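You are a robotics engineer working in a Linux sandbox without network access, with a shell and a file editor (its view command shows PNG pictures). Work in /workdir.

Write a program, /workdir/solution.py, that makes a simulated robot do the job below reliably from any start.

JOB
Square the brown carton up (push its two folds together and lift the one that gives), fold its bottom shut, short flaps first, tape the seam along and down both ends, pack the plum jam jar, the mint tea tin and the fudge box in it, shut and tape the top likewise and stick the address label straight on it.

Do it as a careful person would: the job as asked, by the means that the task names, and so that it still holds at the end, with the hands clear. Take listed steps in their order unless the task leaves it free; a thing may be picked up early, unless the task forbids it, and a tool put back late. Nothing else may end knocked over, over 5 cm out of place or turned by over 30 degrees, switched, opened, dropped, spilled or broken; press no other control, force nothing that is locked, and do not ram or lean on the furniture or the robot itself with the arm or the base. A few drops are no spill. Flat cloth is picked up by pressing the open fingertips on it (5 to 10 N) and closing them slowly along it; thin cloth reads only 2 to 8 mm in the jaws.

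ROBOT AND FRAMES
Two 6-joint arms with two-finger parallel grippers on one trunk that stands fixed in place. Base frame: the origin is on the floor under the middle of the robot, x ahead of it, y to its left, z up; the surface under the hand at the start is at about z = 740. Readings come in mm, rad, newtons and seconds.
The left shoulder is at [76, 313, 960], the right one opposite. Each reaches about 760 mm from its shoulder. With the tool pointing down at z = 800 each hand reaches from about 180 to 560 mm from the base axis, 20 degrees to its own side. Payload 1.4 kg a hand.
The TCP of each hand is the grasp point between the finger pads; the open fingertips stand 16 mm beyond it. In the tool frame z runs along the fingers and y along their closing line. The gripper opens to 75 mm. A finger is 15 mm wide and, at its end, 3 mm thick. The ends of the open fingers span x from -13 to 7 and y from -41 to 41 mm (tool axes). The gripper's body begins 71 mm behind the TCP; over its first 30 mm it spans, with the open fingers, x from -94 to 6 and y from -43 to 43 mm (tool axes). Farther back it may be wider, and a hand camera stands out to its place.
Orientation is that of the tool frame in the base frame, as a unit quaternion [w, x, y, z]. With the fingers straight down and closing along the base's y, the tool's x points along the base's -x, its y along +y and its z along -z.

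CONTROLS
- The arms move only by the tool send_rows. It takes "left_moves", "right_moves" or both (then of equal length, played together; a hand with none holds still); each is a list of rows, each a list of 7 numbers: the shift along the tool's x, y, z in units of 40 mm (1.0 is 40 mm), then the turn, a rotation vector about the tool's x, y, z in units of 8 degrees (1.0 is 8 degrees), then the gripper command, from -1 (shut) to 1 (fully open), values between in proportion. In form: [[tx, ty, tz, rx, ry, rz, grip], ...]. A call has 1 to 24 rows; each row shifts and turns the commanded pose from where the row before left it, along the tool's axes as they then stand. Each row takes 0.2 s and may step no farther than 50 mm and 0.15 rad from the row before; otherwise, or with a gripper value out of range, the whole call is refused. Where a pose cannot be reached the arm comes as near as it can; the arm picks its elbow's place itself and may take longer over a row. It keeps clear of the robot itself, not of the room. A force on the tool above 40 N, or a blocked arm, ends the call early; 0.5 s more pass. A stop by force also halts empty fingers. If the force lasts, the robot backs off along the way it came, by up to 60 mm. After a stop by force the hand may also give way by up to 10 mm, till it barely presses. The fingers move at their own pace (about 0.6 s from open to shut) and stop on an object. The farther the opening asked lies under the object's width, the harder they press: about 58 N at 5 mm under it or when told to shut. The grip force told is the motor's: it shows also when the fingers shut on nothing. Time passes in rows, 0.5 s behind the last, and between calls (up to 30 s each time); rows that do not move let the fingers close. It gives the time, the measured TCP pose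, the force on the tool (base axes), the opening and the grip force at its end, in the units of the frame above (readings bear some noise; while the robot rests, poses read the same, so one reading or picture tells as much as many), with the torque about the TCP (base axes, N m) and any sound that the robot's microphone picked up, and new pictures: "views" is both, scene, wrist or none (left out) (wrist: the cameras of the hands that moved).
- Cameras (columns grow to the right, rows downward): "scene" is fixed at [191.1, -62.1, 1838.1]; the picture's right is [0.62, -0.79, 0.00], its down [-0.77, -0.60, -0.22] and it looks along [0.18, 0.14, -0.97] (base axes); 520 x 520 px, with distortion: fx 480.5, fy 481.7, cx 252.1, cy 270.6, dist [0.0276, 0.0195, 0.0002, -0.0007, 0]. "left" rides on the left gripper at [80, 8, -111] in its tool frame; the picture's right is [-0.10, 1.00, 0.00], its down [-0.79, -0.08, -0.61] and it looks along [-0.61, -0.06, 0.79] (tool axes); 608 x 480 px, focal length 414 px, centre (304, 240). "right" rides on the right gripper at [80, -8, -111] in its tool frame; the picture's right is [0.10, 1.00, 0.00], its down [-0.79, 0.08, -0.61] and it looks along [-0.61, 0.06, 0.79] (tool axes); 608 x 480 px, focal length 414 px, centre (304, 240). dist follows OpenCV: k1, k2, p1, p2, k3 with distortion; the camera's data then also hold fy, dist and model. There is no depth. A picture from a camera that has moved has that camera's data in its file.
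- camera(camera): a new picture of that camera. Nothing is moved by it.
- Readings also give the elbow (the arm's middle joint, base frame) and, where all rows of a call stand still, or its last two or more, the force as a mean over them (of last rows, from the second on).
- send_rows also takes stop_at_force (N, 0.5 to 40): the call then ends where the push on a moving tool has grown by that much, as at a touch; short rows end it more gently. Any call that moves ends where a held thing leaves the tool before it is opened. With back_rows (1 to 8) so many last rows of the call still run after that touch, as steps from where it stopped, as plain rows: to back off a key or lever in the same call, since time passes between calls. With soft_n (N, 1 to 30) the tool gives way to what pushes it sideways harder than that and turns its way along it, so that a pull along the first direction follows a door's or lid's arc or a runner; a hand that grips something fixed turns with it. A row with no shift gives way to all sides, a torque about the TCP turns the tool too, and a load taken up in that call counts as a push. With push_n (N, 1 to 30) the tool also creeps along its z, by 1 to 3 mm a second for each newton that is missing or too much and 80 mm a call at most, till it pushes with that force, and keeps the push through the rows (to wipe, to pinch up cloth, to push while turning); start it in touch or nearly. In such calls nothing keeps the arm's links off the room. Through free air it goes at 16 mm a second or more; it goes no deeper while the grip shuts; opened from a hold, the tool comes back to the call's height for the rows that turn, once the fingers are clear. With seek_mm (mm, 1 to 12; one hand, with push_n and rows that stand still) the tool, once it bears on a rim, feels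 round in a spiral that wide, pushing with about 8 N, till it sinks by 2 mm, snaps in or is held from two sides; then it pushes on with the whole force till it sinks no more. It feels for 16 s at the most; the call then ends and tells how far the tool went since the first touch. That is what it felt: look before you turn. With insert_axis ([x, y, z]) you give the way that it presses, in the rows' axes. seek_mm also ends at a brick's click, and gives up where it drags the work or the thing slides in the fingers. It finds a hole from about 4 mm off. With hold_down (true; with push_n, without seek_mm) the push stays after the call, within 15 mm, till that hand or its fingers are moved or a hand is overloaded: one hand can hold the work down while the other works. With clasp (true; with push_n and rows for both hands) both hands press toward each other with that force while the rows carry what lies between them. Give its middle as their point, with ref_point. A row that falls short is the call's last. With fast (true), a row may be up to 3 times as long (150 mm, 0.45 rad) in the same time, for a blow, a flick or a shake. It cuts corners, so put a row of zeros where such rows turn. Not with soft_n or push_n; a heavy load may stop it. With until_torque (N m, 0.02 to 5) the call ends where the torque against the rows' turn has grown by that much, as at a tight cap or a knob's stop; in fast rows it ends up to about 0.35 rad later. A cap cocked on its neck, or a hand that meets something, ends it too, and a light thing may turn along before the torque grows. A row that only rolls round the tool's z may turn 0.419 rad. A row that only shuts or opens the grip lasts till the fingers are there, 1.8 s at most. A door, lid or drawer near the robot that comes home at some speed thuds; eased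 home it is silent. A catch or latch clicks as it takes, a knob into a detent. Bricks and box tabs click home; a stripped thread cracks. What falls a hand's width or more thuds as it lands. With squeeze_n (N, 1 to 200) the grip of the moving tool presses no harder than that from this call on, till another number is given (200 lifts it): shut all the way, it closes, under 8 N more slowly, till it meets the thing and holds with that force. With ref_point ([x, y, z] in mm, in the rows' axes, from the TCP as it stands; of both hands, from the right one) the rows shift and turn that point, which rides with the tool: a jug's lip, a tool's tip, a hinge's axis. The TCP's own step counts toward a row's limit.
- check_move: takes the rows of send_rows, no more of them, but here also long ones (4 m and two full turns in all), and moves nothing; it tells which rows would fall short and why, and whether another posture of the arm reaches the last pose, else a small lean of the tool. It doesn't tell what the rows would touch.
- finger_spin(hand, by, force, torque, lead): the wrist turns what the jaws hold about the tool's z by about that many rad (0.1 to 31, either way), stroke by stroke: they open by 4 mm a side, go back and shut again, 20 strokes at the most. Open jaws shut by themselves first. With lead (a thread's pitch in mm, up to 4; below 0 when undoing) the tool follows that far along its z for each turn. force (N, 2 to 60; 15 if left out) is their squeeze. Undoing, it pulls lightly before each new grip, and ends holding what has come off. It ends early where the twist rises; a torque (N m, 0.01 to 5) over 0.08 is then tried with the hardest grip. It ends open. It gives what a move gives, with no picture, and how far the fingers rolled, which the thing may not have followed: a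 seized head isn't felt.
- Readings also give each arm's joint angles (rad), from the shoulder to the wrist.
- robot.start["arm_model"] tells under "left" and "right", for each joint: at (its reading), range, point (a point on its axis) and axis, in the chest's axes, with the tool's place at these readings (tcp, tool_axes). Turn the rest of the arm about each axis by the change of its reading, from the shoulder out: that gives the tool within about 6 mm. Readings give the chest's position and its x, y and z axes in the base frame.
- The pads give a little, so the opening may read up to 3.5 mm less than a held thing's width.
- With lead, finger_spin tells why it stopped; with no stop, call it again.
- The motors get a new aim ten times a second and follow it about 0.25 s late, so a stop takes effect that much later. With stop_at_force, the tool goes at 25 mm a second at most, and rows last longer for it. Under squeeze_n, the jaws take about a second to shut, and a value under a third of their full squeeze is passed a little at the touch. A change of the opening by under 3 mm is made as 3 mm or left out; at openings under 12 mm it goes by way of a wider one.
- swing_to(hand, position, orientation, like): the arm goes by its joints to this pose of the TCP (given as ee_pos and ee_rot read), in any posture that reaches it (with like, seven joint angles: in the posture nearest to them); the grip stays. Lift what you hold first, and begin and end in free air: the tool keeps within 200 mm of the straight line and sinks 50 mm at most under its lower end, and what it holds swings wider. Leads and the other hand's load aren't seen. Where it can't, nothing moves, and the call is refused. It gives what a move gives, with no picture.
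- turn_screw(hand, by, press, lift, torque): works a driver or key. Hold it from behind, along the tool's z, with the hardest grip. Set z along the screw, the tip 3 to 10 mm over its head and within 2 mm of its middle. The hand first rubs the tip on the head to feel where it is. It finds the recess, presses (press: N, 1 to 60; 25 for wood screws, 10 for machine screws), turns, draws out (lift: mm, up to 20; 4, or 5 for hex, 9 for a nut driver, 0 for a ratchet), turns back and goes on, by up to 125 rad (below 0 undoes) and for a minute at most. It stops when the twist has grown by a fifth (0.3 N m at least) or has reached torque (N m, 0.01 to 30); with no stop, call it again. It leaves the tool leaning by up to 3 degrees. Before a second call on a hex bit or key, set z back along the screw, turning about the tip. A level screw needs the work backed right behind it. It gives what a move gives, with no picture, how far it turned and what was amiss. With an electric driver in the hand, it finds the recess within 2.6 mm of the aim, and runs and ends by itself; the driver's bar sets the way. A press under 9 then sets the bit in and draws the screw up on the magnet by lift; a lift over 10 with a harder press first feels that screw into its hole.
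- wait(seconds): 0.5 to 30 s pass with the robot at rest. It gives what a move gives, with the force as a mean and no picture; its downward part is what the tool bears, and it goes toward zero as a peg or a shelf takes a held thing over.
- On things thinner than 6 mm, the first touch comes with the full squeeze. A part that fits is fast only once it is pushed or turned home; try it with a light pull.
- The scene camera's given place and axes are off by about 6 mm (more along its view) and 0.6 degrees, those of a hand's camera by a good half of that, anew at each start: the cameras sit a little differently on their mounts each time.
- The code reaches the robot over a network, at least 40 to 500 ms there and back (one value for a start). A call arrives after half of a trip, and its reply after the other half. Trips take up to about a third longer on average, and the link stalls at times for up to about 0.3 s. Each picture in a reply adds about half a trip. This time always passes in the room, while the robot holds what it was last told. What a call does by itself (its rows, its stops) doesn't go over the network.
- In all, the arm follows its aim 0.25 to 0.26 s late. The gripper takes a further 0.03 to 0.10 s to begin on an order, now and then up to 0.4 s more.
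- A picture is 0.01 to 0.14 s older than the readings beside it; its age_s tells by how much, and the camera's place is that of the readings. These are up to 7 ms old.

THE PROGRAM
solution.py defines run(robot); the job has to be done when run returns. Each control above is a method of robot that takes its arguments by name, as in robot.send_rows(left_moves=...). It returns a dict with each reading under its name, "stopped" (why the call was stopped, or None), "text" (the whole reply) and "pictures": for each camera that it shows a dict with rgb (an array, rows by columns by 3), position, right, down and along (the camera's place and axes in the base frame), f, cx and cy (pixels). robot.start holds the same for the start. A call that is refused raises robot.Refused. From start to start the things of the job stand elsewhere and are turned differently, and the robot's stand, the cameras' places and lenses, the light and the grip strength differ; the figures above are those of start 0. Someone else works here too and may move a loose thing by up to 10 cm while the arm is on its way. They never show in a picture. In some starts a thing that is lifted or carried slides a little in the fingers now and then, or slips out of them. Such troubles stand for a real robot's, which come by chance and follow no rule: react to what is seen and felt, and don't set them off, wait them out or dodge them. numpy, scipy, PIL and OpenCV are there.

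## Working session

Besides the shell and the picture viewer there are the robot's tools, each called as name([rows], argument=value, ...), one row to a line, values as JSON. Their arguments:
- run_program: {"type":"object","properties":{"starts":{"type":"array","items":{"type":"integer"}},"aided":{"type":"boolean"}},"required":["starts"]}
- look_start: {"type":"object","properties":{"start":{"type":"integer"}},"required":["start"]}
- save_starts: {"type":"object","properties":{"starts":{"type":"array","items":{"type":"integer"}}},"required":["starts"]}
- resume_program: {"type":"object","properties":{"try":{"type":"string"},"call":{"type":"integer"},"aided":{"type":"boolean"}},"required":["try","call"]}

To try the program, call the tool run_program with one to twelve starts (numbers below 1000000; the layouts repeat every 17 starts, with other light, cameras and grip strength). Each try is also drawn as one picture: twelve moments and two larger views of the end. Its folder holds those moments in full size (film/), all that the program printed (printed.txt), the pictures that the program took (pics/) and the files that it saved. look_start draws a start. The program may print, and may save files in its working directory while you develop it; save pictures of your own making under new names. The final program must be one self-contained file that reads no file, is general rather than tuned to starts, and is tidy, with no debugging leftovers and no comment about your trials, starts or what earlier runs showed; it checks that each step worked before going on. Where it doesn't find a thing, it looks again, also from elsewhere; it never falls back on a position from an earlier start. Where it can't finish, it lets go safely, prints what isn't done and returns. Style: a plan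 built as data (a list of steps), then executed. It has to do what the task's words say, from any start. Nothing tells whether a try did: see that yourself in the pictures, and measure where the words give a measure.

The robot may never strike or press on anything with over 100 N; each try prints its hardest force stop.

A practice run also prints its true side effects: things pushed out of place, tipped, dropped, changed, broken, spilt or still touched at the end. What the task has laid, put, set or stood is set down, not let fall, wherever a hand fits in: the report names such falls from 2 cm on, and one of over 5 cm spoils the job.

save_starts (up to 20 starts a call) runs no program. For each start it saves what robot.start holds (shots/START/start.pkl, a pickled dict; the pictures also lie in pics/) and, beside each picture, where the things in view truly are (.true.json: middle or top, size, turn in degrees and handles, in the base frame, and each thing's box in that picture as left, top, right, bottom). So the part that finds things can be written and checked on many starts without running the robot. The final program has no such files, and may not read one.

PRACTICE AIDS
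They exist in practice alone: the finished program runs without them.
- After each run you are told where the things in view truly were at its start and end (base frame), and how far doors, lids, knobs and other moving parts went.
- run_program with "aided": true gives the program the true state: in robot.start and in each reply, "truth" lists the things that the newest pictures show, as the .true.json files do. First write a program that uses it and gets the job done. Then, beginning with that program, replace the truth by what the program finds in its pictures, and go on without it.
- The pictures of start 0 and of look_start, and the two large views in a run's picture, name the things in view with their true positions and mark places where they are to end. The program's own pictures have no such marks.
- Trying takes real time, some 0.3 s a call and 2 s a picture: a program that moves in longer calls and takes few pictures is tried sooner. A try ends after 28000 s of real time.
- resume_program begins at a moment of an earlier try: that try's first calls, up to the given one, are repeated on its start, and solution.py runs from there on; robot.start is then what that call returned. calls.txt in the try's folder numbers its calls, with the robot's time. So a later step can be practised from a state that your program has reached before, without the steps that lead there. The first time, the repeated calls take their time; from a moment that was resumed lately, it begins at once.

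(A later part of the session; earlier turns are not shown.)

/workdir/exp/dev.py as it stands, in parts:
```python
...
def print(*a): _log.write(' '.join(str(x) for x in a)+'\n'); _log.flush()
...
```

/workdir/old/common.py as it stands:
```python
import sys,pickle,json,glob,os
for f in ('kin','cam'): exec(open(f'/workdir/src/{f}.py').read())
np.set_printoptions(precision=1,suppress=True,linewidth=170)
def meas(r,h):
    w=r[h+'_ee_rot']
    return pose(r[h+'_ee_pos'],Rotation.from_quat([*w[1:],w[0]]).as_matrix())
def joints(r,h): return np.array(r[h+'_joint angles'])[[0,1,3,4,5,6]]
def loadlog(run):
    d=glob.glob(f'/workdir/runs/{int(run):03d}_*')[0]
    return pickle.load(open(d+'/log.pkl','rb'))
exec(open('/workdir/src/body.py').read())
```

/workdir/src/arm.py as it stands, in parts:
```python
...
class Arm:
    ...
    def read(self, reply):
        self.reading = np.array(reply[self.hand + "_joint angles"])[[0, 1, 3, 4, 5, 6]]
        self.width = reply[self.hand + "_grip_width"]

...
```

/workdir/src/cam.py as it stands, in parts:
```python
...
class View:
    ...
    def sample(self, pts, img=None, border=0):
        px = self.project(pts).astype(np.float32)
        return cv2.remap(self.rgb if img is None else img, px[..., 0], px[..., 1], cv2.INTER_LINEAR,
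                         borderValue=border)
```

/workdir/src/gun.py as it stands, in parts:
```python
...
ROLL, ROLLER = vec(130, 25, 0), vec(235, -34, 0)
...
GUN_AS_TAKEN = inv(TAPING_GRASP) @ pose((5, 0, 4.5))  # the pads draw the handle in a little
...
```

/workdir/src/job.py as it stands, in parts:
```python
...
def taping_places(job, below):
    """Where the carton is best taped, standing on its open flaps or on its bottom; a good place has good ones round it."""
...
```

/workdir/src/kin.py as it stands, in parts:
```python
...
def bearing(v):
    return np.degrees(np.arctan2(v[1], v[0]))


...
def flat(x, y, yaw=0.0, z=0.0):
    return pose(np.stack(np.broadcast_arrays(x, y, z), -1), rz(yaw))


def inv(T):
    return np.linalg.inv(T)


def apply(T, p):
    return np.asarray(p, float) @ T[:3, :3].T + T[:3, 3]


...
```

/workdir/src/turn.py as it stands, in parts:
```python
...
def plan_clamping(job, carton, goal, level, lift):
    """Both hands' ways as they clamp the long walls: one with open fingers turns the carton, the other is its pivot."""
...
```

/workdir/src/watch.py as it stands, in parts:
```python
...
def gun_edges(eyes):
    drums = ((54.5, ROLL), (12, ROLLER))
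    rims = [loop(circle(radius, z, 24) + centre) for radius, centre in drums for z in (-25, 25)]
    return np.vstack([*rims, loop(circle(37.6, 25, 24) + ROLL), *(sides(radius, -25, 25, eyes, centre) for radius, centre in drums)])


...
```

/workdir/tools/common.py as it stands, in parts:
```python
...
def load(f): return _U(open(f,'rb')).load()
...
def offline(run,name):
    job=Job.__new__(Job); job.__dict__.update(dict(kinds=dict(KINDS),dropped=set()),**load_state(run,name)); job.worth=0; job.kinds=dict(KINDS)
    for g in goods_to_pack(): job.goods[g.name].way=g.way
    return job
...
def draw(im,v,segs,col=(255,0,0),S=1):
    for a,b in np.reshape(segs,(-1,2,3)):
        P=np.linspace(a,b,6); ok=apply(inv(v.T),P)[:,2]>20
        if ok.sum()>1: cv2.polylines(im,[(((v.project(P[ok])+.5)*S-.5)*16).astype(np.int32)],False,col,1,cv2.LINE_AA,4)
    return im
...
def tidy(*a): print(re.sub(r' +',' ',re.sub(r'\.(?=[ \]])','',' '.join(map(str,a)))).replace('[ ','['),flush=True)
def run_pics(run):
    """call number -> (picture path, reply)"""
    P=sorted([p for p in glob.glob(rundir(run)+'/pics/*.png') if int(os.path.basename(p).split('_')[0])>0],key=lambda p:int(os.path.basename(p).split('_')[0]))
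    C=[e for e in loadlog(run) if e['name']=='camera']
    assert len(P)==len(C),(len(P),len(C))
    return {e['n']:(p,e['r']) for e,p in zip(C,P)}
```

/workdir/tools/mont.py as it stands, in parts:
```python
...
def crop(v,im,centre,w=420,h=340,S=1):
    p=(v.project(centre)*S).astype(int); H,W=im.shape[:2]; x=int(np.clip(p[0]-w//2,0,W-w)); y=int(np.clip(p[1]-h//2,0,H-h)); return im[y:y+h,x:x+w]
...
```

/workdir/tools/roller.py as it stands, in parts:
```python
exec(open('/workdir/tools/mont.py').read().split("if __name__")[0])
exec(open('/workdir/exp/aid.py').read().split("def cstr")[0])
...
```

View /tmp/o.png

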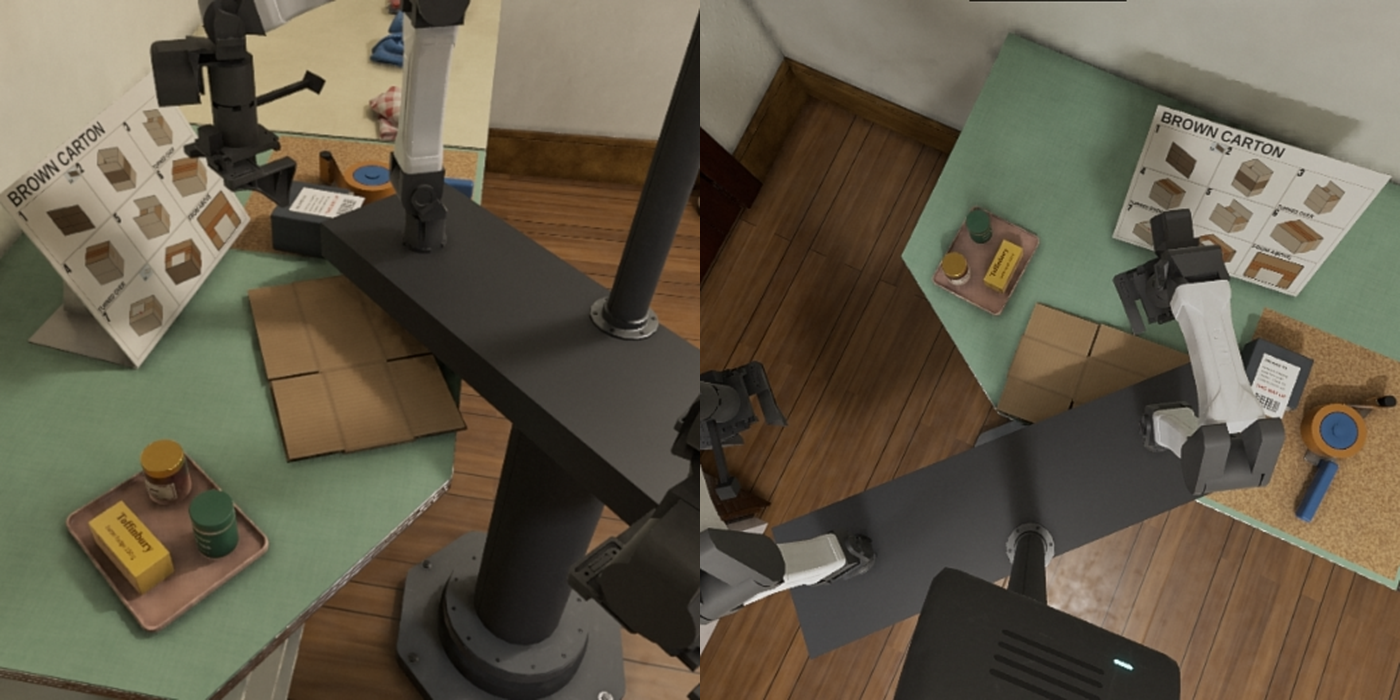

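```bash
cd /workdir && cat > /tmp/a.py <<'E'
exec(open('/workdir/tools/common.py').read())
import traceback
for run in ('99_184','99_182'):
    job=offline(run,'26'); c=job.carton; P=taping_places(job,True); tidy(run,c.T[:3,3].round(),bearing(c.T[:,0]),c.flaps.round(),P[:5],{k:v.round() for k,v in job.places.items() if k in('tray','leaflet','feeder')})
    for goal in [c.T]+[flat(*p) for p in P[:2]]:
        for level in (34,20):
            try: job.worth=0; r=plan_clamping(job,c,goal,level,0); print(level,'ok',r[1],job.worth)
            except Failed as e: print(level,[t.name for t in traceback.extract_tb(e.__traceback__)][-3:],e)
E
python3 /tmp/a.py; sed -n 1,203p src/body.py
```

```text
99_184 [420 -37 795] 12.379528642185313 [47 86 49 91 90 86 90 89] [[425 20 -20]
 [440 20 -20]
 [425 -5 -20]
 [440 -5 -20]
 [440 45 -20]] {'leaflet': array([684., -10., 7]), 'tray': array([484., 420., -93]), 'feeder': array([407., -278., 14])}
34 ok left -2.0453374497323096
20 ok left -3.212761543759016
34 ['<module>', 'plan_clamping', 'best_of'] no room or reach for the hands
20 ['<module>', 'plan_clamping', 'best_of'] no room or reach for the hands
34 ['<module>', 'plan_clamping', 'best_of'] no room or reach for the hands
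20 ['<module>', 'plan_clamping', 'best_of'] no room or reach for the hands
99_182 [459 10 796] 16.989745901073587 [47 88 59 94 90 86 90 99] [[455 70 -14]
 [470 70 -14]
 [440 20 -20]
 [425 45 -20]
 [440 45 -20]] {'leaflet': array([745., -192., -1]), 'tray': array([610., 392., -44]), 'feeder': array([466., -242., -7])}
34 ['<module>', 'plan_clamping', 'best_of'] no room or reach for the hands
20 ['<module>', 'plan_clamping', 'best_of'] no room or reach for the hands
34 ['<module>', 'plan_clamping', 'best_of'] no room or reach for the hands
20 ['<module>', 'plan_clamping', 'best_of'] no room or reach for the hands
34 ['<module>', 'plan_clamping', 'best_of'] no room or reach for the hands
20 ['<module>', 'plan_clamping', 'best_of'] no room or reach for the hands

# ---------------------------------------------------------------- shapes and clearance

TABLE = 740.0
OPEN = 75.0
TIP = vec(-3.0, 0.0, 16.0)
TOE = vec(5.0, 0.0, 15.0)  # the corner of the fingers' ends on the camera's side
FINGERTIP = np.array([  # x, y beyond the pad, z, radius
    [-10, 1.5, 13, 3], [4, 1.5, 13, 3], [-15, 3, 4, 4], [-6, 3, 4, 4], [3, 3, 4, 4]], float)
FINGER = np.array([
    [-22, 5, -7, 6], [-11, 5, -7, 6], [1, 5, -7, 6], [-33, 8, -21, 8], [-17, 8, -21, 8], [-1, 8, -21, 8],
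    [-50, 10, -37, 10], [-27, 10, -37, 10], [-3, 10, -37, 10], [-86, 12, -54, 13], [-60, 12, -54, 13],
    [-33, 12, -54, 13], [-6, 12, -54, 13], [3, 20, -54, 5], [3, 15, -38, 4]], float)
PALM = np.array([[x, y, -72, 15] for x in (-83, -46, -9) for y in (-31, 0, 31)]
                + [[x, y, -62, 6] for x in (-90, 2) for y in (-39, 39)] + [[-84, 0, -94, 16], [-44, 0, -105, 31], [-44, 0, -135, 31], [-44, 0, -168, 31]]
                + [[x, 0, -118, 7] for x in (0, 20, 40, 60)] + [[85, 0, -116, 18]], float)
N_TIP, N_FINGER = 2 * len(FINGERTIP), 2 * (len(FINGERTIP) + len(FINGER))
LINK_RADII = vec(38, 36, 30, 36, 36, 32, 32, 34, 38, 42, 48, 40, 40, 50, 50)
NOTHING = np.zeros((0, 4))


YAW, LEAN, TWIST = grid(range(-180, 180, 15), range(0, 91, 10), range(-180, 180, 20))
YAW, LEAN, TWIST = (a[(LEAN > 0) | (YAW == 0)] for a in (YAW, LEAN, TWIST))
ATTITUDES = down(YAW, LEAN, TWIST - YAW)


def tip_at(p, R):
    """The tool pose that puts the middle of the fingers' ends at p."""
    return pose(np.asarray(p, float) - R @ TIP, R)


def overhang(normal, R):
    """How far the corners of the shut fingers' ends stand out against a surface's normal."""
    return np.sum(np.abs(np.sum(R * normal[..., None], -2)) * vec(9, 3, 0), -1, keepdims=True)


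def touch_at(p, normal, R):
    """The tool pose in which the shut fingers' ends just touch a surface at p."""
    return tip_at(p + normal * overhang(normal, R), R)


def toes(p, towards, slant, lean, side):
    """Poses with the toe at p, the fingers' flat slanting towards a direction, and the fingers leaning across it."""
    R = axes_zx(towards * sin(slant)[:, None] - Z * cos(slant)[:, None], side[:, None] * np.cross(Z, towards)) @ ry(-lean)
    return pose(p - R @ TOE, R)


def hand_balls(opening):
    jaws = [(part + vec(0, opening / 2, 0, 0)) * vec(1, s, 1, 1) for part in (FINGERTIP, FINGER) for s in (1, -1)]
    return np.vstack(jaws + [PALM])


def placed(T, balls):
    p = balls[:, :3] @ np.swapaxes(T[..., :3, :3], -1, -2) + T[..., None, :3, 3]
    return np.concatenate([p, np.broadcast_to(balls[:, 3:], p.shape[:-1] + (1,))], -1)


def body(hand, q, opening, load=NOTHING):
    """Spheres round the fingertips, the fingers, the hand, the arm and the load, in this order."""
    T, p, a = chain(hand, q)
    p, a = np.moveaxis(p, -2, 0), np.moveaxis(a, -2, 0)
    ahead = -SIDE[hand] * a[4]
    pts = [p[4] + ahead * 50, p[4] + ahead * 72, (p[3] + p[4]) / 2, p[3] + a[3] * 15, p[3] - a[3] * 15]
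    pts += [p[3] + (p[2] - p[3]) * s for s in (0.15, 0.32, 0.5, 0.7, 0.85, 1.0)]
    pts += [p[2] + (p[1] - p[2]) * s for s in (0.3, 0.6, 1.0)] + [p[0] - 40 * Z]
    pts = np.stack(pts, -2)
    links = np.concatenate([pts, np.broadcast_to(LINK_RADII[:, None], pts.shape[:-1] + (1,))], -1)
    return np.concatenate([placed(T, hand_balls(opening)), links, placed(T, load)], -2)


def bulky(balls):
    """The robot keeps its arms' links farther from each other than they need to be."""
    return balls + np.interp(balls[..., 3:], (20, 30, 38, 42), (4, 10, 12, 28)) * vec(0, 0, 0, 1)


class Box:
    def __init__(self, T, size):
        self.T, self.half = T, np.asarray(size, float) / 2

    def bounds(self):
        return self.T[:3, 3] + np.outer((-1, 1), np.abs(self.T[:3, :3]) @ self.half)

    def beyond(self, points):
        return np.abs(self.T[:3, :3].T @ (points - self.T[:3, 3:])) - self.half[:, None]

    def distances(self, balls):
        """The gap to each ball; here the balls stand in columns."""
        d = self.beyond(balls[:3])
        return np.sqrt(np.sum(np.maximum(d, 0) ** 2, 0)) + np.minimum(d.max(0), 0) - balls[3]

    def crossings(self, start, d):
        return np.sort([(-self.half - start) / d, (self.half - start) / d], 0)

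    def hides(self, points, eye):
        d = (eye - points) @ self.T[:3, :3] + 1e-9
        near, far = self.crossings(apply(inv(self.T), points), d)
        return np.maximum(near.max(-1), 3 / norm(d)) < np.minimum(far.min(-1), 1)


class Cylinder(Box):
    def beyond(self, points):
        x, y, z = self.T[:3, :3].T @ (points - self.T[:3, 3:])
        return np.array([np.hypot(x, y), np.abs(z)]) - self.half[1:, None]

    def crossings(self, start, d):
        p, v = start[:, :2], d[:, :2]
        middle = -np.sum(p * v, 1) / np.sum(v * v, 1)
        width = np.sqrt(np.maximum((self.half[0] - 1) ** 2 - norm(p + middle[:, None] * v) ** 2, 0)) / norm(v)
        return np.stack([(middle - width, middle + width), super().crossings(start, d)[..., 2]], -1)


class Balls:
    def __init__(self, balls):
        self.balls = balls

    def bounds(self):
        return np.min(self.balls[:, :3] - self.balls[:, 3:], 0), np.max(self.balls[:, :3] + self.balls[:, 3:], 0)

    def distances(self, balls):
        gaps = cdist(self.balls[:, :3], balls[:3].T)
        gaps -= self.balls[:, 3:]
        return gaps.min(0) - balls[3]

    def hides(self, points, eye):
        d, centres = unit(points - eye), self.balls[:, :3] - eye
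        depth = np.clip(d @ centres.T, 0, norm(points - eye)[:, None] - 3)
        return (norm(centres - depth[..., None] * d[:, None]) < self.balls[:, 3]).any(-1)


class Mount(Box):
    """A part that carries the arms; their thick roots do not count against it."""

    def distances(self, balls):
        return super().distances(balls) + 500 * (balls[3] >= 40)


def standing(T, size, foot=TABLE):
    """A box that stands where T does."""
    return Box(pose((T[0, 3], T[1, 3], foot + size[2] / 2), T[:3, :3]), size)


def clearance(balls, shapes, far=50.0):
    """The least gap between each set of balls and the shapes, where it is under far."""
    columns = np.ascontiguousarray(balls.reshape(-1, 4).T)
    lows, highs = columns[:3] - columns[3] - far, columns[:3] + columns[3] + far
    lowest, highest, gaps = lows.min(1), highs.max(1), np.full(columns.shape[1], far)
    for shape in shapes:
        low, high = shape.bounds()
        if np.all(lowest < high) and np.all(highest > low):
            near = np.flatnonzero(np.all((lows < high[:, None]) & (highs > low[:, None]), 0))
            gaps[near] = np.minimum(gaps[near], shape.distances(columns[:, near]))
    return gaps.reshape(balls.shape[:-1]).min(-1)


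LATTICE = grid(np.linspace(-1, 1, 7), (-1, 1), np.linspace(-1, 1, 4)).T
CHEST = Mount(pose((50, 0, 834)), (224, 864, 66))
TRUNK = [CHEST, Box(pose((-35, 0, 1200)), (40, 40, 800)), *(Mount(pose((65, y, 935)), (110, 110, 150)) for y in (-300, 300))]
TABLETOP = Box(pose((500, 0, TABLE - 100)), (3000, 3000, 200))


# ---------------------------------------------------------------- paths

def between(a, b, step=0.04):
    return np.linspace(a, b, int(np.abs(b - a).max() / step) + 2)


def find_path(start, goal, room, rng):
    """Joint waypoints from start to goal; room tells for postures how much clearance they have to spare."""
    ends = np.minimum(room(np.array([start, goal])), 0) - 1.5

    def free(a, b):
        q = between(a, b)
        allowed = [slack * np.clip(1.5 - np.abs(q - end).max(1) / 0.25, 0, 1) for end, slack in zip((start, goal), ends)]
        return np.all(room(q) >= np.minimum(*allowed))

    trees = [[(start, None)], [(goal, None)]]
    path = [start, goal] if free(start, goal) else None
    for n in range(2500):
        if path:
            break
        grown, far = trees[n % 2], trees[1 - n % 2]
        aim = start + (goal - start) * rng.random() + rng.normal(0, 0.25 + n / 1500, 6) - vec(0, 0.2, 0.1, 0, 0, 0)
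        near = min(grown, key=lambda node: norm(node[0] - aim))
        aim = near[0] + (aim - near[0]) * min(1, rng.uniform(0.15, 0.9) / norm(aim - near[0]))
        aim = np.clip(aim, np.maximum(LOW, vec(-9, -9, 0.5, -9, -9, -9)) + 0.12, HIGH - 0.12)
        if not free(near[0], aim):
            continue
        grown.append((aim, near))
        meet = min(far, key=lambda node: norm(node[0] - aim))
        if free(aim, meet[0]):
            halves = [[], []]
            for half, node in zip(halves, (grown[-1], meet)[::-1 if n % 2 else 1]):
                while node:
                    half.append(node[0])
                    node = node[1]
            path = halves[0][::-1] + halves[1]
    if not path:
        raise Blocked("no free way for the arm")
    short = [path[0]]
    while len(path) > 1:
        path = path[next((k for k in range(len(path) - 1, 1, -1) if free(path[0], path[k])), 1):]
        short.append(path[0])
    return short
```

```bash
cd /workdir && awk '/^-- 13/,0' runs/099_start185/out.txt | cut -c1-130 | head -44; grep -h ' gun \[' runs/09[789]_*/out.txt | tr -s ' ' | sed 's/\[ /[/g; s/gun \[0. 0. 0.\] err//' | tr '\n' ';' | tr -s ' '
```

```text
-- 13 tape the bottom
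  STOP 280 stopped in row 5 (right hand): the held thing left the tool; the commanded pose is now the measured one
trouble as I tape the bottom: the gun slipped out of the fingers
     290 [429 51 866] y-12 sh88 [45 84 46 87]
-- 13 tape the bottom
     gun [  1.9   3.4 -15.9] err [ -1.1  -3.7 -13.5]
  NOTE 328 heard: snap, rip
  NOTE 333 heard: snap, rip
  NOTE 340 heard: snap
trouble as I tape the bottom: the strip did not run in one piece
     348 [428 53 866] y-13 sh89 [89 84 90 87]
     tape does not show
     353 [427 52 866] y-12 sh89 [88 90 90 89]
-- 13 tape the bottom
     gun [  2.    4.7 -29.3] err [-0.1 -7.8 -2.8]
  NOTE 376 heard: snap, rip, rip
  NOTE 388 heard: snap
trouble as I tape the bottom: the strip did not run in one piece
     396 [433 50 866] y-12 sh89 [89 90 89 89]
-- 13 tape the bottom
     gun [  8.    4.2 -42.4] err [-0.7 -6.2 -3.7]
trouble as I tape the bottom: no room or reach for the right hand
     411 [434 50 866] y-12 sh89 [89 90 89 89]
-- 12 bring the bottom within the tape gun's reach
     426 [427 45 866] y-14 sh89 [89 90 89 89]
-- 12 bring the bottom within the tape gun's reach
     442 [426 44 866] y-14 sh89 [89 90 89 89]
-- 12 bring the bottom within the tape gun's reach
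     457 [426 44 866] y-14 sh89 [89 90 89 89]
== mark 13 call 457 t 1032.7 real 2092
-- 13 tape the bottom
     gun [  5.7   3.1 -45.6] err [ 1.7 -4.7 -0.4]
  NOTE 480 heard: snap, rip, rip
  NOTE 492 heard: snap
trouble as I tape the bottom: the strip did not run in one piece
     501 [429 42 866] y-14 sh89 [89 90 89 89]
GAVE UP the strip did not run in one piece
LEFT OFF tape the bottom the strip did not run in one piece
 [-3.2 -0.2 1. ]; gun [0.7 3.2 7.5] err [-3. -1.2 -6.4]; [-1.9 1. -1.3]; gun [2.2 -1.8 7.1] err [-1.7 -0.5 -6.8]; [-0.1 -1.9 -3.2]; gun [-1.3 0.4 7. ] err [0.7 -2.3 -7.1]; [0.6 -1. -1. ]; [0.6 0.5 -2. ]; [1.3 -1.8 -0.9]; gun [4.1 3.6 11. ] err [2.1 -2.6 -4. ]; gun [6.4 3.6 21.7] err [1.5 -4.2 -5. ]; gun [0.8 2.7 41.2] err [2.9 -4.6 -3.5]; [-4.6 -0.7 -1.2]; gun [-4.9 5.3 -2.2] err [5.1 -3.9 -4.2]; gun [-4. 4.1 9.7] err [1.6 -0.6 -2.8]; gun [-3.6 0.3 7.1] err [-1.5 -3. -9.6]; gun [-3.8 -2. 6.5] err [0.1 1.5 -5.9]; gun [2.3 -0.7 10.3] err [-1.4 1.3 -8. ]; gun [-3. 2. 9.4] err [-0.6 -2.4 -8.5]; gun [-6.6 2.7 6.1] err [4.3 -3.4 -4.7]; [-0.8 2.1 -0.3]; [-0.5 0.7 -9.4]; [0.3 0.4 0.5]; gun [2.1 -2.3 8.7] err [-0.3 -1. -8. ]; gun [3.3 -1. 9.5] err [-0.6 -1.1 -9.3]; [1.4 -1.1 -1.7]; [3. -0.7 -1.8]; [-3.6 -3.7 -2. ]; gun [4.4 -1.2 10.2] err [-4.1 -2.5 -11.2]; [1.3 -3.8 -1.1]; [0. -1.5 -1.3]; [2.5 -3.6 2.5]; gun [-1.8 -2.1 9.7] err [2.3 -2. -6.7]; [0.7 -1.1 -0.5]; gun [-0.1 -2.7 14.2] err [-4.3 -0.3 -16.7]; gun [-0.3 2.4 8.3] err [-1.4 -1.6 -7.7]; gun [-0.7 0.8 7.3] err [-0.9 -1.8 -5.7]; [-2.8 1.8 0.3]; [-0.4 1.9 -0.3]; [0.2 0.8 -6.3]; [2.8 -0.2 -0.8]; [-4.4 -1.6 -2.5]; [-2.4 2.4 -1.2]; [-1.3 0.6 0.3]; [-0.6 1.1 1.5]; gun [-13.4 2.7 7.4] err [-0.9 -3.9 -8. ]; gun [0.3 2.7 8.2] err [-2.6 -3.6 -7.4]; gun [1.8 0.4 8.5] err [1.2 -0.8 -7.6]; [4.6 -1.7 -4. ]; gun [8.5 -0.1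 -10. ] err [-1. -3.2 -3.4]; gun [9. 0. -10.1] err [-1.1 -4.4 -6.7]; [-3.3 -1. -7.5]; gun [1.9 3.4 -15.9] err [-1.1 -3.7 -13.5]; gun [2. 4.7 -29.3] err [-0.1 -7.8 -2.8]; gun [8. 4.2 -42.4] err [-0.7 -6.2 -3.7]; gun [5.7 3.1 -45.6] err [1.7 -4.7 -0.4];
```

```bash
cd /workdir && cat src/fit.py src/cam.py; cat tools/mont.py | head -30; ls runs/*/data/*gunheld.pkl | wc -l
```

```text
# ---------------------------------------------------------------- fitting outlines to pictures

def edge_map(view):
    """For each pixel, the strength and (doubled) direction of the edge there."""
    lab = cv2.cvtColor(view.rgb.astype(np.float32) / 255, cv2.COLOR_RGB2LAB)
    lab = cv2.GaussianBlur(lab, (0, 0), 0.9)
    gx, gy = (cv2.Sobel(lab, -1, *d) / 8 for d in ((1, 0), (0, 1)))
    power = np.sum(gx * gx + gy * gy, -1)
    floor = (0.4 + 2 * np.median(np.sqrt(power))) ** 2
    turn = np.dstack([np.sum(gx * gx - gy * gy, -1), 2 * np.sum(gx * gy, -1)])
    edges = turn / (power + floor + 0.45 * np.sqrt(power * floor) + 1e-6)[..., None]
    ridge = np.sqrt(power / cv2.dilate(power + 1e-6, np.ones((5, 5))))
    return edges * (ridge * view.mask)[..., None]


def edge_strength(view, points, tangents, blur):
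    """How strongly edges run along the tangents at the points (rows by columns)."""
    if view.edges is None:
        view.edges = edge_map(view)
    px = view.project(points).astype(np.float32)
    d = view.project(points[:len(tangents)] + tangents) - px[:len(tangents)]
    normal = np.stack([d[..., 1] ** 2 - d[..., 0] ** 2, -2 * d[..., 0] * d[..., 1]], -1) / (np.sum(d * d, -1)[..., None] + 1e-9)
    blur = blur or np.clip(0.3 * np.median(px.std(0)), 0.6, 6.0)
    return np.sum(normal * cv2.remap(cv2.GaussianBlur(view.edges, (0, 0), blur), px[..., 0], px[..., 1], cv2.INTER_LINEAR), -1)


def loop(points):
    """The segments of a closed line."""
    points = np.asarray(points, float)
    return np.stack([points, np.roll(points, -1, -2)], -2)


def rectangle(a, b, z=0.0):
    return np.array([(-a / 2, -b / 2, z), (a / 2, -b / 2, z), (a / 2, b / 2, z), (-a / 2, b / 2, z)])


def circle(radius, z=0.0, n=20):
    a = np.arange(n) * 360 / n
    return np.c_[radius * cos(a), radius * sin(a), np.full(n, z)]


def sides(radius, low, high, eyes, centre=0 * X):
    """The sides of an upright cylinder as they show from the eyes."""
    turns = [bearing(eye - centre) + np.degrees(np.arccos(min(radius / norm((eye - centre)[:2]), 1))) * way for eye in eyes for way in (-1, 1)]
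    return (centre + radius * rz(vec(*turns)) @ X)[:, None] + np.outer((low, high), Z)


def along_segments(segments, step):
    """Points along many sets of like segments, and the direction at each."""
    count = (norm(segments[0, :, 1] - segments[0, :, 0]) / step).astype(int) + 1
    share = np.concatenate([(np.arange(n) + 0.5) / n for n in count])[:, None]
    starts, ways = (np.repeat(a, count, 1) for a in (segments[:, :, 0], segments[:, :, 1] - segments[:, :, 0]))
    return starts + share * ways, unit(ways)


def carried(T, points):
    """Points of a frame, for one pose or many."""
    points = np.asarray(points, float)
    moved = points.reshape(-1, 3) @ np.swapaxes(T[..., :3, :3], -1, -2) + T[..., None, :3, 3]
    return moved.reshape(T.shape[:-2] + points.shape)


def in_sight(view, points, covers):
    px = view.project(points).round().astype(int)
    h, w = view.rgb.shape[:2]
    seen = (apply(inv(view.T), points)[:, 2] > 40) & (px.min(1) > 2) & (px[:, 0] < w - 3) & (px[:, 1] < h - 3)
    seen[seen] = view.mask[px[seen, 1], px[seen, 0]] > 0
    for shape in covers:
        seen &= ~shape.hides(points, view.T[:3, 3])
    return seen


def fit_outline(views, outline, guess, spread, covers=lambda x: (), rounds=14, tries=250):
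    """The parameters for which outline's segments lie best on the pictures' edges, and how well (0 to 1)."""
    rng, mean, cov = np.random.default_rng(1), np.array(guess, float), np.diag(np.square(spread))
    for n in range(rounds + 1):
        x = rng.multivariate_normal(mean, cov, tries * (4 if n == 0 else 1)) if n < rounds else mean[None]
        x[0] = mean
        points, tangents = along_segments(outline(x), 7)
        score, total, hiding = np.zeros(len(x)), 0, covers(mean)
        for view in views:
            seen = in_sight(view, points[0], hiding)
            if seen.sum() > 2:
                score += edge_strength(view, points[:, seen], tangents[:1, seen], None).sum(1)
                total += seen.sum()
        if total < 10:
            return mean, 0.0
        score = score / total - 0.002 * np.sum(((x - guess) / spread) ** 2, 1) * (n < rounds)
        if n < rounds:
            best = x[np.argsort(-score)[:tries // 10]]
            cov = 0.75 * (best - best.mean(0)).T @ (best - best.mean(0)) / len(best) + 0.25 * cov
            mean = best.mean(0)
    return mean, score[0]

# ---------------------------------------------------------------- cameras


JAW_OUTLINE = ((8, 18, 3), (-12, 18, 3), (8, -52, 24), (-96, -52, 24))


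class View:
    """One picture with the camera that took it."""

    hand = tint = edges = None

    def __init__(self, pic):
        self.rgb = np.asarray(pic["rgb"])
        self.K = np.array([[pic["f"], 0, pic["cx"]], [0, pic.get("fy", pic["f"]), pic["cy"]], [0, 0, 1.0]])
        self.dist = np.array(pic.get("dist", np.zeros(5)), float)
        u, _, vt = np.linalg.svd(np.column_stack([pic["right"], pic["down"], pic["along"]]))
        self.T = pose(pic["position"], u @ vt)
        self.mask = np.ones(self.rgb.shape[:2], np.uint8)  # 0 where the robot is in the way

    def mask_points(self, points):
        cv2.fillConvexPoly(self.mask, cv2.convexHull(self.project(points).astype(np.int32)), 0)

    def mask_jaws(self, opening, pad=4.0):
        for s in (1, -1):
            corners = [(x, s * (opening / 2 + y), z) for x, z, thick in JAW_OUTLINE for y in (-pad, thick + pad)]
            self.mask_points(apply(self.T @ inv(self.held), corners) - pad * self.T[:3, 1])
        self.mask[-105:] = 0

    def mask_balls(self, balls):
        for ball, (x, y, depth) in zip(balls, apply(inv(self.T), balls[:, :3])):
            if depth > 0.6 * np.hypot(x, y):
                radius = self.K[0, 0] * (ball[3] + 5) * norm(vec(x, y, depth)) / depth**2
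                cv2.circle(self.mask, self.project(ball[:3]).astype(int).tolist(), int(radius), 0, -1)

    def project(self, pts):
        c = apply(inv(self.T), pts)
        z = np.maximum(c[..., 2], 1.0)
        x, y = c[..., 0] / z, c[..., 1] / z
        k1, k2, p1, p2, k3 = self.dist
        r2 = np.minimum(x * x + y * y, 1.5)
        g = 1 + r2 * (k1 + r2 * (k2 + r2 * k3))
        xd = x * g + 2 * p1 * x * y + p2 * (r2 + 2 * x * x)
        yd = y * g + p1 * (r2 + 2 * y * y) + 2 * p2 * x * y
        return np.stack([self.K[0, 0] * xd + self.K[0, 2] - 0.5, self.K[1, 1] * yd + self.K[1, 2] - 0.5], -1)

    def rays(self, px):
        px = np.asarray(px, float)
        n = cv2.undistortPoints((px + 0.5).reshape(-1, 1, 2), self.K, self.dist).reshape(px.shape)
        return np.concatenate([n, np.ones(px.shape[:-1] + (1,))], -1) @ self.T[:3, :3].T

    def on_level(self, px, z):
        d = self.rays(px)
        return self.T[:3, 3] + d * ((z - self.T[2, 3]) / d[..., 2])[..., None]

    def sample(self, pts, img=None, border=0):
        px = self.project(pts).astype(np.float32)
        return cv2.remap(self.rgb if img is None else img, px[..., 0], px[..., 1], cv2.INTER_LINEAR,
                         borderValue=border)
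exec(open('/workdir/tools/common.py').read())
def tile(v,c=None,c2=None,S=1,size=(430,400)):
    im=np.ascontiguousarray(cv2.resize(v.rgb,None,fx=S,fy=S,interpolation=cv2.INTER_CUBIC))
    for cc,col in ((c,(255,0,0)),(c2,(0,80,255))):
        if cc is not None:
            for b in cc.shapes(): draw(im,v,box_edges(b),col,S)
    return im
def crop(v,im,centre,w=420,h=340,S=1):
    p=(v.project(centre)*S).astype(int); H,W=im.shape[:2]; x=int(np.clip(p[0]-w//2,0,W-w)); y=int(np.clip(p[1]-h//2,0,H-h)); return im[y:y+h,x:x+w]
if __name__=='__main__':
    rows=[]
    for f in sys.argv[1:]:
        d=load(f); c=d['true']
        rows.append(np.hstack([crop(v,tile(v,S=S),c.T[:3,3],S=S) for v,S in zip(d['views'],(2,1,1))]))
    cv2.imwrite('/tmp/o.png',np.vstack(rows)[...,::-1])
66
```

```bash
cd /workdir && cat > tools/ev_gun.py <<'E'
exec(open('/workdir/tools/mont.py').read().split("if __name__")[0])
F=sorted(glob.glob('/workdir/runs/*/data/*gunheld.pkl'))
def terr(G,t):
    h,c=apply(inv(G),t['handles'][0][:3]),apply(inv(G),t['centre'])-(93.5,16,0); return c+(c-h)*1.4
def est(d,fit=None):
    V=[v for v in d['views'] if v.hand]; V=V[[v.hand for v in V].index('right'):]; T=d['T']; G=T@GUN_AS_TAKEN
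    return V,(fit or fit_held)(V,T,G,gun_edges(apply(inv(G),[v.T[:3,3] for v in V])),gun_solids,d['things']['carton'])
if __name__=='__main__':
    rows=[]
    for f in eval(sys.argv[1]):
        f=[x for x in F if f in x][0]; d=load(f); V,G=est(d); G0=d['T']@GUN_AS_TAKEN; tidy(f[14:40],apply(inv(G0)@G,ROLLER)-ROLLER,terr(G,d['truth']),terr(G0,d['truth']))
        row=[]
        for v in V:
            im=cv2.resize(v.rgb,None,fx=2,fy=2,interpolation=cv2.INTER_CUBIC); E=gun_edges(apply(inv(G0),[v.T[:3,3]]))
            draw(im,v,apply(G,E),(255,0,0),2); draw(im,v,apply(G0,E),(0,255,255),2); row.append(crop(v,im,apply(G,ROLL+20*X),520,620,2))
        rows.append(np.hstack(row+[np.zeros_like(row[0])]*(3-len(row))))
    cv2.imwrite('/tmp/o.png',np.vstack(rows)[...,::-1])
E
grep -n ' gun \[' runs/099_*/out.txt | tr -s ' ' | cut -c10- | head -30; ls runs/099_start17[6]*/data/*gunheld* runs/099_start185/data/*gunheld*
```

```text
start170/out.txt:43: gun [0. 0. 0.] err [ 1.3 -3.8 -1.1]
start170/out.txt:91: gun [0. 0. 0.] err [ 0. -1.5 -1.3]
start171/out.txt:40: gun [0. 0. 0.] err [ 2.5 -3.6 2.5]
start171/out.txt:91: gun [-1.8 -2.1 9.7] err [ 2.3 -2. -6.7]
start173/out.txt:44: gun [0. 0. 0.] err [ 0.7 -1.1 -0.5]
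start173/out.txt:95: gun [-0.1 -2.7 14.2] err [ -4.3 -0.3 -16.7]
start174/out.txt:59: gun [-0.3 2.4 8.3] err [-1.4 -1.6 -7.7]
start174/out.txt:108: gun [-0.7 0.8 7.3] err [-0.9 -1.8 -5.7]
start176/out.txt:43: gun [0. 0. 0.] err [-2.8 1.8 0.3]
start176/out.txt:102: gun [0. 0. 0.] err [-0.4 1.9 -0.3]
start177/out.txt:45: gun [0. 0. 0.] err [ 0.2 0.8 -6.3]
start177/out.txt:93: gun [0. 0. 0.] err [ 2.8 -0.2 -0.8]
start178/out.txt:48: gun [0. 0. 0.] err [-4.4 -1.6 -2.5]
start178/out.txt:94: gun [0. 0. 0.] err [-2.4 2.4 -1.2]
start179/out.txt:43: gun [0. 0. 0.] err [-1.3 0.6 0.3]
start179/out.txt:94: gun [0. 0. 0.] err [-0.6 1.1 1.5]
start180/out.txt:48: gun [-13.4 2.7 7.4] err [-0.9 -3.9 -8. ]
start180/out.txt:94: gun [0.3 2.7 8.2] err [-2.6 -3.6 -7.4]
start182/out.txt:41: gun [1.8 0.4 8.5] err [ 1.2 -0.8 -7.6]
start182/out.txt:91: gun [0. 0. 0.] err [ 4.6 -1.7 -4. ]
start182/out.txt:98: gun [ 8.5 -0.1 -10. ] err [-1. -3.2 -3.4]
start182/out.txt:105: gun [ 9. 0. -10.1] err [-1.1 -4.4 -6.7]
start184/out.txt:45: gun [0. 0. 0.] err [-3.3 -1. -7.5]
start185/out.txt:47: gun [ 1.9 3.4 -15.9] err [ -1.1 -3.7 -13.5]
start185/out.txt:56: gun [ 2. 4.7 -29.3] err [-0.1 -7.8 -2.8]
start185/out.txt:62: gun [ 8. 4.2 -42.4] err [-0.7 -6.2 -3.7]
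start185/out.txt:73: gun [ 5.7 3.1 -45.6] err [ 1.7 -4.7 -0.4]
runs/099_start176/data/0296_gunheld.pkl
runs/099_start176/data/0698_gunheld.pkl
runs/099_start185/data/0315_gunheld.pkl
runs/099_start185/data/0363_gunheld.pkl
runs/099_start185/data/0406_gunheld.pkl
runs/099_start185/data/0467_gunheld.pkl
```

```bash
cd /workdir && ls runs/099_start173/data/*gunheld* && python3 tools/ev_gun.py "['$(ls runs/099_start173/data/*gunheld* | tail -1)','099_start185/data/0315']"
```

```text
runs/099_start173/data/0282_gunheld.pkl
runs/099_start173/data/0594_gunheld.pkl
099_start173/data/0594_gun [-0.1 -2.7 14.2] [-4.3 -0.3 -16.7] [-2.5 -2.9 -4 ]
099_start185/data/0315_gun [1.9 3.4 -15.9] [-1.1 -3.7 -13.5] [0 -0.4 -28.6]
```

View /tmp/o.png

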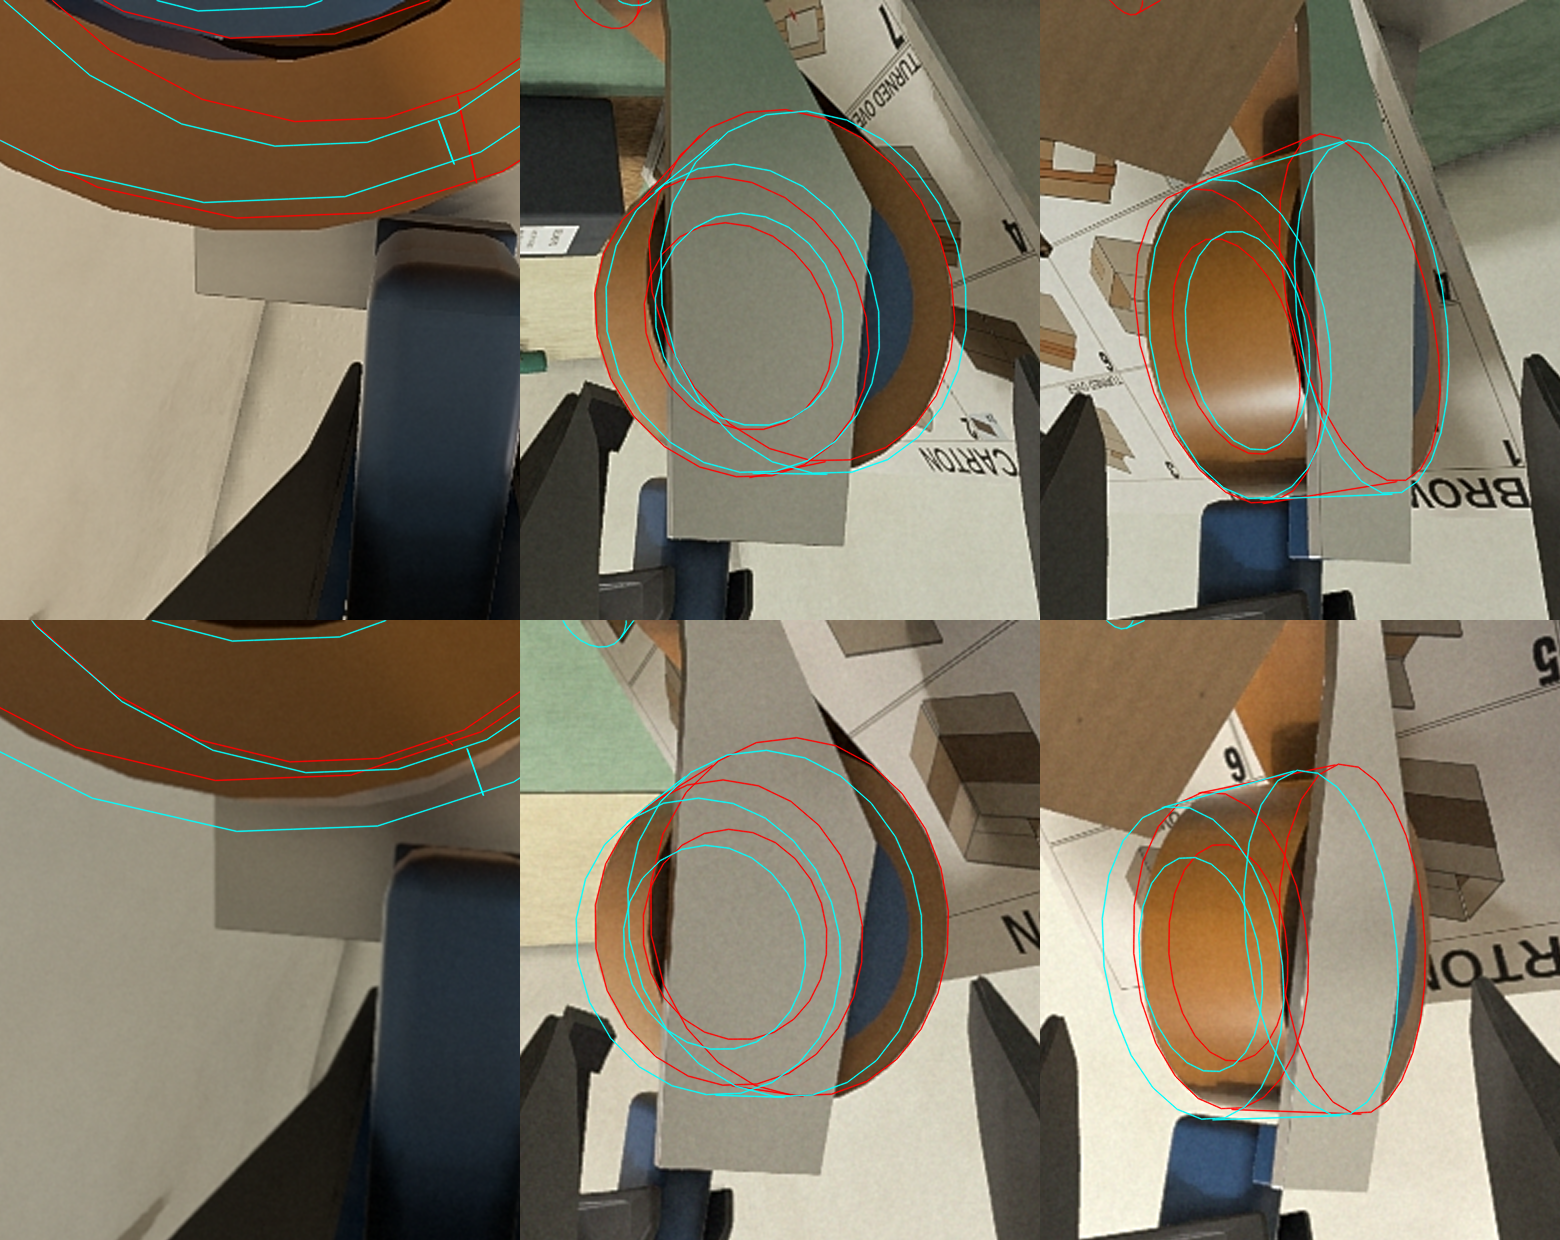

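```bash
cd /workdir && cat > /tmp/a.py <<'E'
exec(open('/workdir/tools/ev_gun.py').read().split("if __name__=='__main__':\n    rows")[0])
R=[];out=[]
for f in F:
    d=load(f); t=d['truth']
    if not t: continue
    G0=d['T']@GUN_AS_TAKEN; h,c=apply(inv(G0),t['handles'][0][:3]),apply(inv(G0),t['centre'])-(93.5,16,0)
    R.append(np.r_[h+(c-h)*33/93.5,np.degrees((c-h)[2]/93.5),terr(G0,t)[2]])
    if abs(R[-1][:4]).max()<1.6 and len(out)<3:
        V,_=est(d,lambda V,T,G,*a:G); v=V[1]
        x,y=np.meshgrid(np.arange(-20,270,.25),np.arange(90,-70,-.25)); out.append(v.sample(apply(G0,np.dstack([x,y,0*x-29]))).copy()); print(f)
R=np.array(R); print(np.median(R,0),R.std(0)); tidy(R[abs(R[:,4])>7].round())
for im in out:
    for k in range(0,271,20): cv2.line(im,((k+20)*4,0),((k+20)*4,640),(255,255,0) if k%100 else (255,0,0),1)
    for k in range(-60,90,20): cv2.line(im,(0,(90-k)*4),(1160,(90-k)*4),(255,255,0) if k else (255,0,0),1)
cv2.imwrite('/tmp/o.png',np.vstack(out[:2])[...,::-1])
E
python3 /tmp/a.py; grep -n -i "gun" src/find.py src/see.py | cut -c1-220
```

```text
src/find.py:123:    "gun": Kind(range(-90, 135, 5), [(BLUE, HANDLE, 0.6), (BLUE, HUB, 0.6), (BLUE, TAPE_ROLL, -0.3), (ORANGE, TAPE_ROLL, 0.4)],
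src/see.py:4:SURE = {"tray": 0.17, "feeder": 0.6, "gun": 0.38, "carton": 0.48, FUDGE: 0.27, JAR: 0.33, TIN: 0.3}  # least fit of the colours
src/see.py:77:    covers = job.shapes(("table", "label", "gun"))
src/see.py:85:    names = ("tray", "feeder", "gun", "carton", FUDGE, JAR, TIN)Traceback (most recent call last):
  File "/tmp/a.py", line 6, in <module>
    G0=d['T']@GUN_AS_TAKEN; h,c=apply(inv(G0),t['handles'][0][:3]),apply(inv(G0),t['centre'])-(93.5,16,0)
       ~^^^^^
KeyError: 'T'
```

```bash
cd /workdir && sed -i "s/^F=sorted(glob.glob('\/workdir\/runs\/\*\/data\/\*gunheld.pkl'))/F=[f for f in sorted(glob.glob('\/workdir\/runs\/*\/data\/*gunheld.pkl')) if int(f[14:17])>=96]/" tools/ev_gun.py && python3 /tmp/a.py; sed -n 100,146p src/find.py
```

```text
/workdir/runs/096_start124/data/0279_gunheld.pkl
[-0.2 -3.   0.6 -0.5 -0.9] [ 4.1  1.4  2.2  3.4 11.5]
[[-2 -2 0 -4 -14]
 [9 -3 0 5 16]
 [8 -3 2 10 36]
 [-0 -3 0 -3 -9]
 [8 -2 1 -4 -13]
 [9 -3 0 -5 -16]
 [-3 -4 4 -3 -7]
 [2 -3 1 -9 -29]
 [4 -3 0 -9 -30]
 [11 -3 -1 -13 -44]
 [10 -3 -1 -13 -44]]
    foot, top = rectangle(a, b, low) + centre, rectangle(a, b, high) + centre
    return np.vstack([loop(foot), loop(top), np.stack([foot, top], 1)])


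def round_kind(colour, rims, drums):
    """A thing with a lid of that colour, from its rims (radius, height), the top one first, and its drums (radius, low, high)."""
    return Kind((0,), blot(colour, circle(*rims[0]) + 3 * Z, 1.7), [loop(circle(*rim)) for rim in rims],
                [(pose((low + high) / 2 * Z), (2 * radius, 2 * radius, high - low)) for radius, low, high in drums], Cylinder)


TABLE_OUTLINE = np.array([(-400, 210, 0), (-170, 610, 0), (425, 610, 0), (425, -610, 0), (-400, -610, 0)], float)
LEAFLET_FACE = pose(132 * Z, ry(27))
HANDLE, HUB, TAPE_ROLL = rectangle(128, 23, 42) + 5 * X, circle(37.6, 54) + ROLL, circle(54.5, 54, 26) + ROLL
LABEL_OUTLINE = rectangle(*LABEL, 75) + LABEL[0] / 2 * X
FLAT_CARTON = rectangle(2 * FLAP_END, LONG + SHORT + 2 * BOARD, 10) - SHORT / 2 * Y
KINDS = {
    "table": Kind(range(-60, 31, 3), [(GREEN, TABLE_OUTLINE, 5), (GREEN, TABLE_OUTLINE * vec(1.2, 1.15, 1), -4)], [loop(TABLE_OUTLINE)[[0, 1, 4]]]),
    "leaflet": Kind(range(-90, 90), [], [loop(apply(LEAFLET_FACE @ turned(ry(90)), rectangle(297, 420)))],
                    [(LEAFLET_FACE @ pose(42 * X), (80, 420, 297))]),
    "tray": Kind(range(-90, 90, 6), blot(PINK, rectangle(200, 170, 8), 1.3), [loop(rectangle(198, 168, 12))],
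                 [(pose(6 * Z), (200, 170, 12))]),
    "feeder": Kind(range(-75, 46, 5), blot(WHITE, LABEL_OUTLINE, 1.35) + [(SLATE, rectangle(120, 120, 75) + 84 * X, 1)],
                   [loop(LABEL_OUTLINE)], [(pose((83, 0, 37)), (118, 120, 74))]),
    "gun": Kind(range(-90, 135, 5), [(BLUE, HANDLE, 0.6), (BLUE, HUB, 0.6), (BLUE, TAPE_ROLL, -0.3), (ORANGE, TAPE_ROLL, 0.4)],
                [loop(HANDLE), loop(HUB), loop(TAPE_ROLL), loop(circle(12, 54, 10) + ROLLER)]),
    "carton": Kind(range(-75, 46, 3), blot(BROWN, FLAT_CARTON, 1.25), [loop(FLAT_CARTON)]),
    FUDGE: Kind(range(-90, 90, 6), blot(YELLOW, rectangle(100, 45, 43)), [cuboid(100, 45, 0, 40)], [(pose(20 * Z), (100, 45, 40))]),
    JAR: round_kind(GOLD, ((24.5, 68), (24.5, 57), (27, 1)), ((27, 0, 50), (24.5, 56, 68))),
    TIN: round_kind(MINT, ((25.5, 70), (25.5, 57), (25.5, 53), (25.5, 0)), ((25.5, 0, 70),)),
}
JAR_BODY = rectangle(54, 46, 42) - 6 * X
FALLEN = {JAR: KINDS[JAR].fallen([(PLUM, JAR_BODY, 2), (CREAM, JAR_BODY, 0.6), (GOLD, rectangle(12, 42, 42) + 28 * X, 0.4)]),
          TIN: KINDS[TIN].fallen(blot(MINT, rectangle(70, 46, 42)))}


def leaflet_place(points, views):
    """The leaflet's stand is the one slanting plane on which many of the pictures' shared points lie."""
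    points = points[(points[:, 2] > TABLE + 85) & (points[:, 2] < TABLE + 270) & (norm(points[:, :2]) < 1100)]
    yaws = np.arange(-80.0, 41)
    local = np.einsum("nj,kji->kni", points - (TABLE + LEAFLET_FACE[2, 3]) * Z, rz(yaws) @ LEAFLET_FACE[:3, :3])
    counts = np.array([np.histogram(depths, np.arange(200, 1100, 6))[0] for depths in local[..., 0]])
    if counts.max() < 15:
        raise Failed("the leaflet is not in sight")
    k, n = np.unravel_index(counts.argmax(), counts.shape)
    depth = 203 + 6 * n
    across = np.percentile(local[k, abs(local[k, :, 0] - depth) < 7, 1], (2, 98)).mean()
    return KINDS["leaflet"].refine(views, vec(*(rz(yaws[k]) @ vec(depth / cos(27), across, 0))[:2], yaws[k]), spread=12)[0]
```

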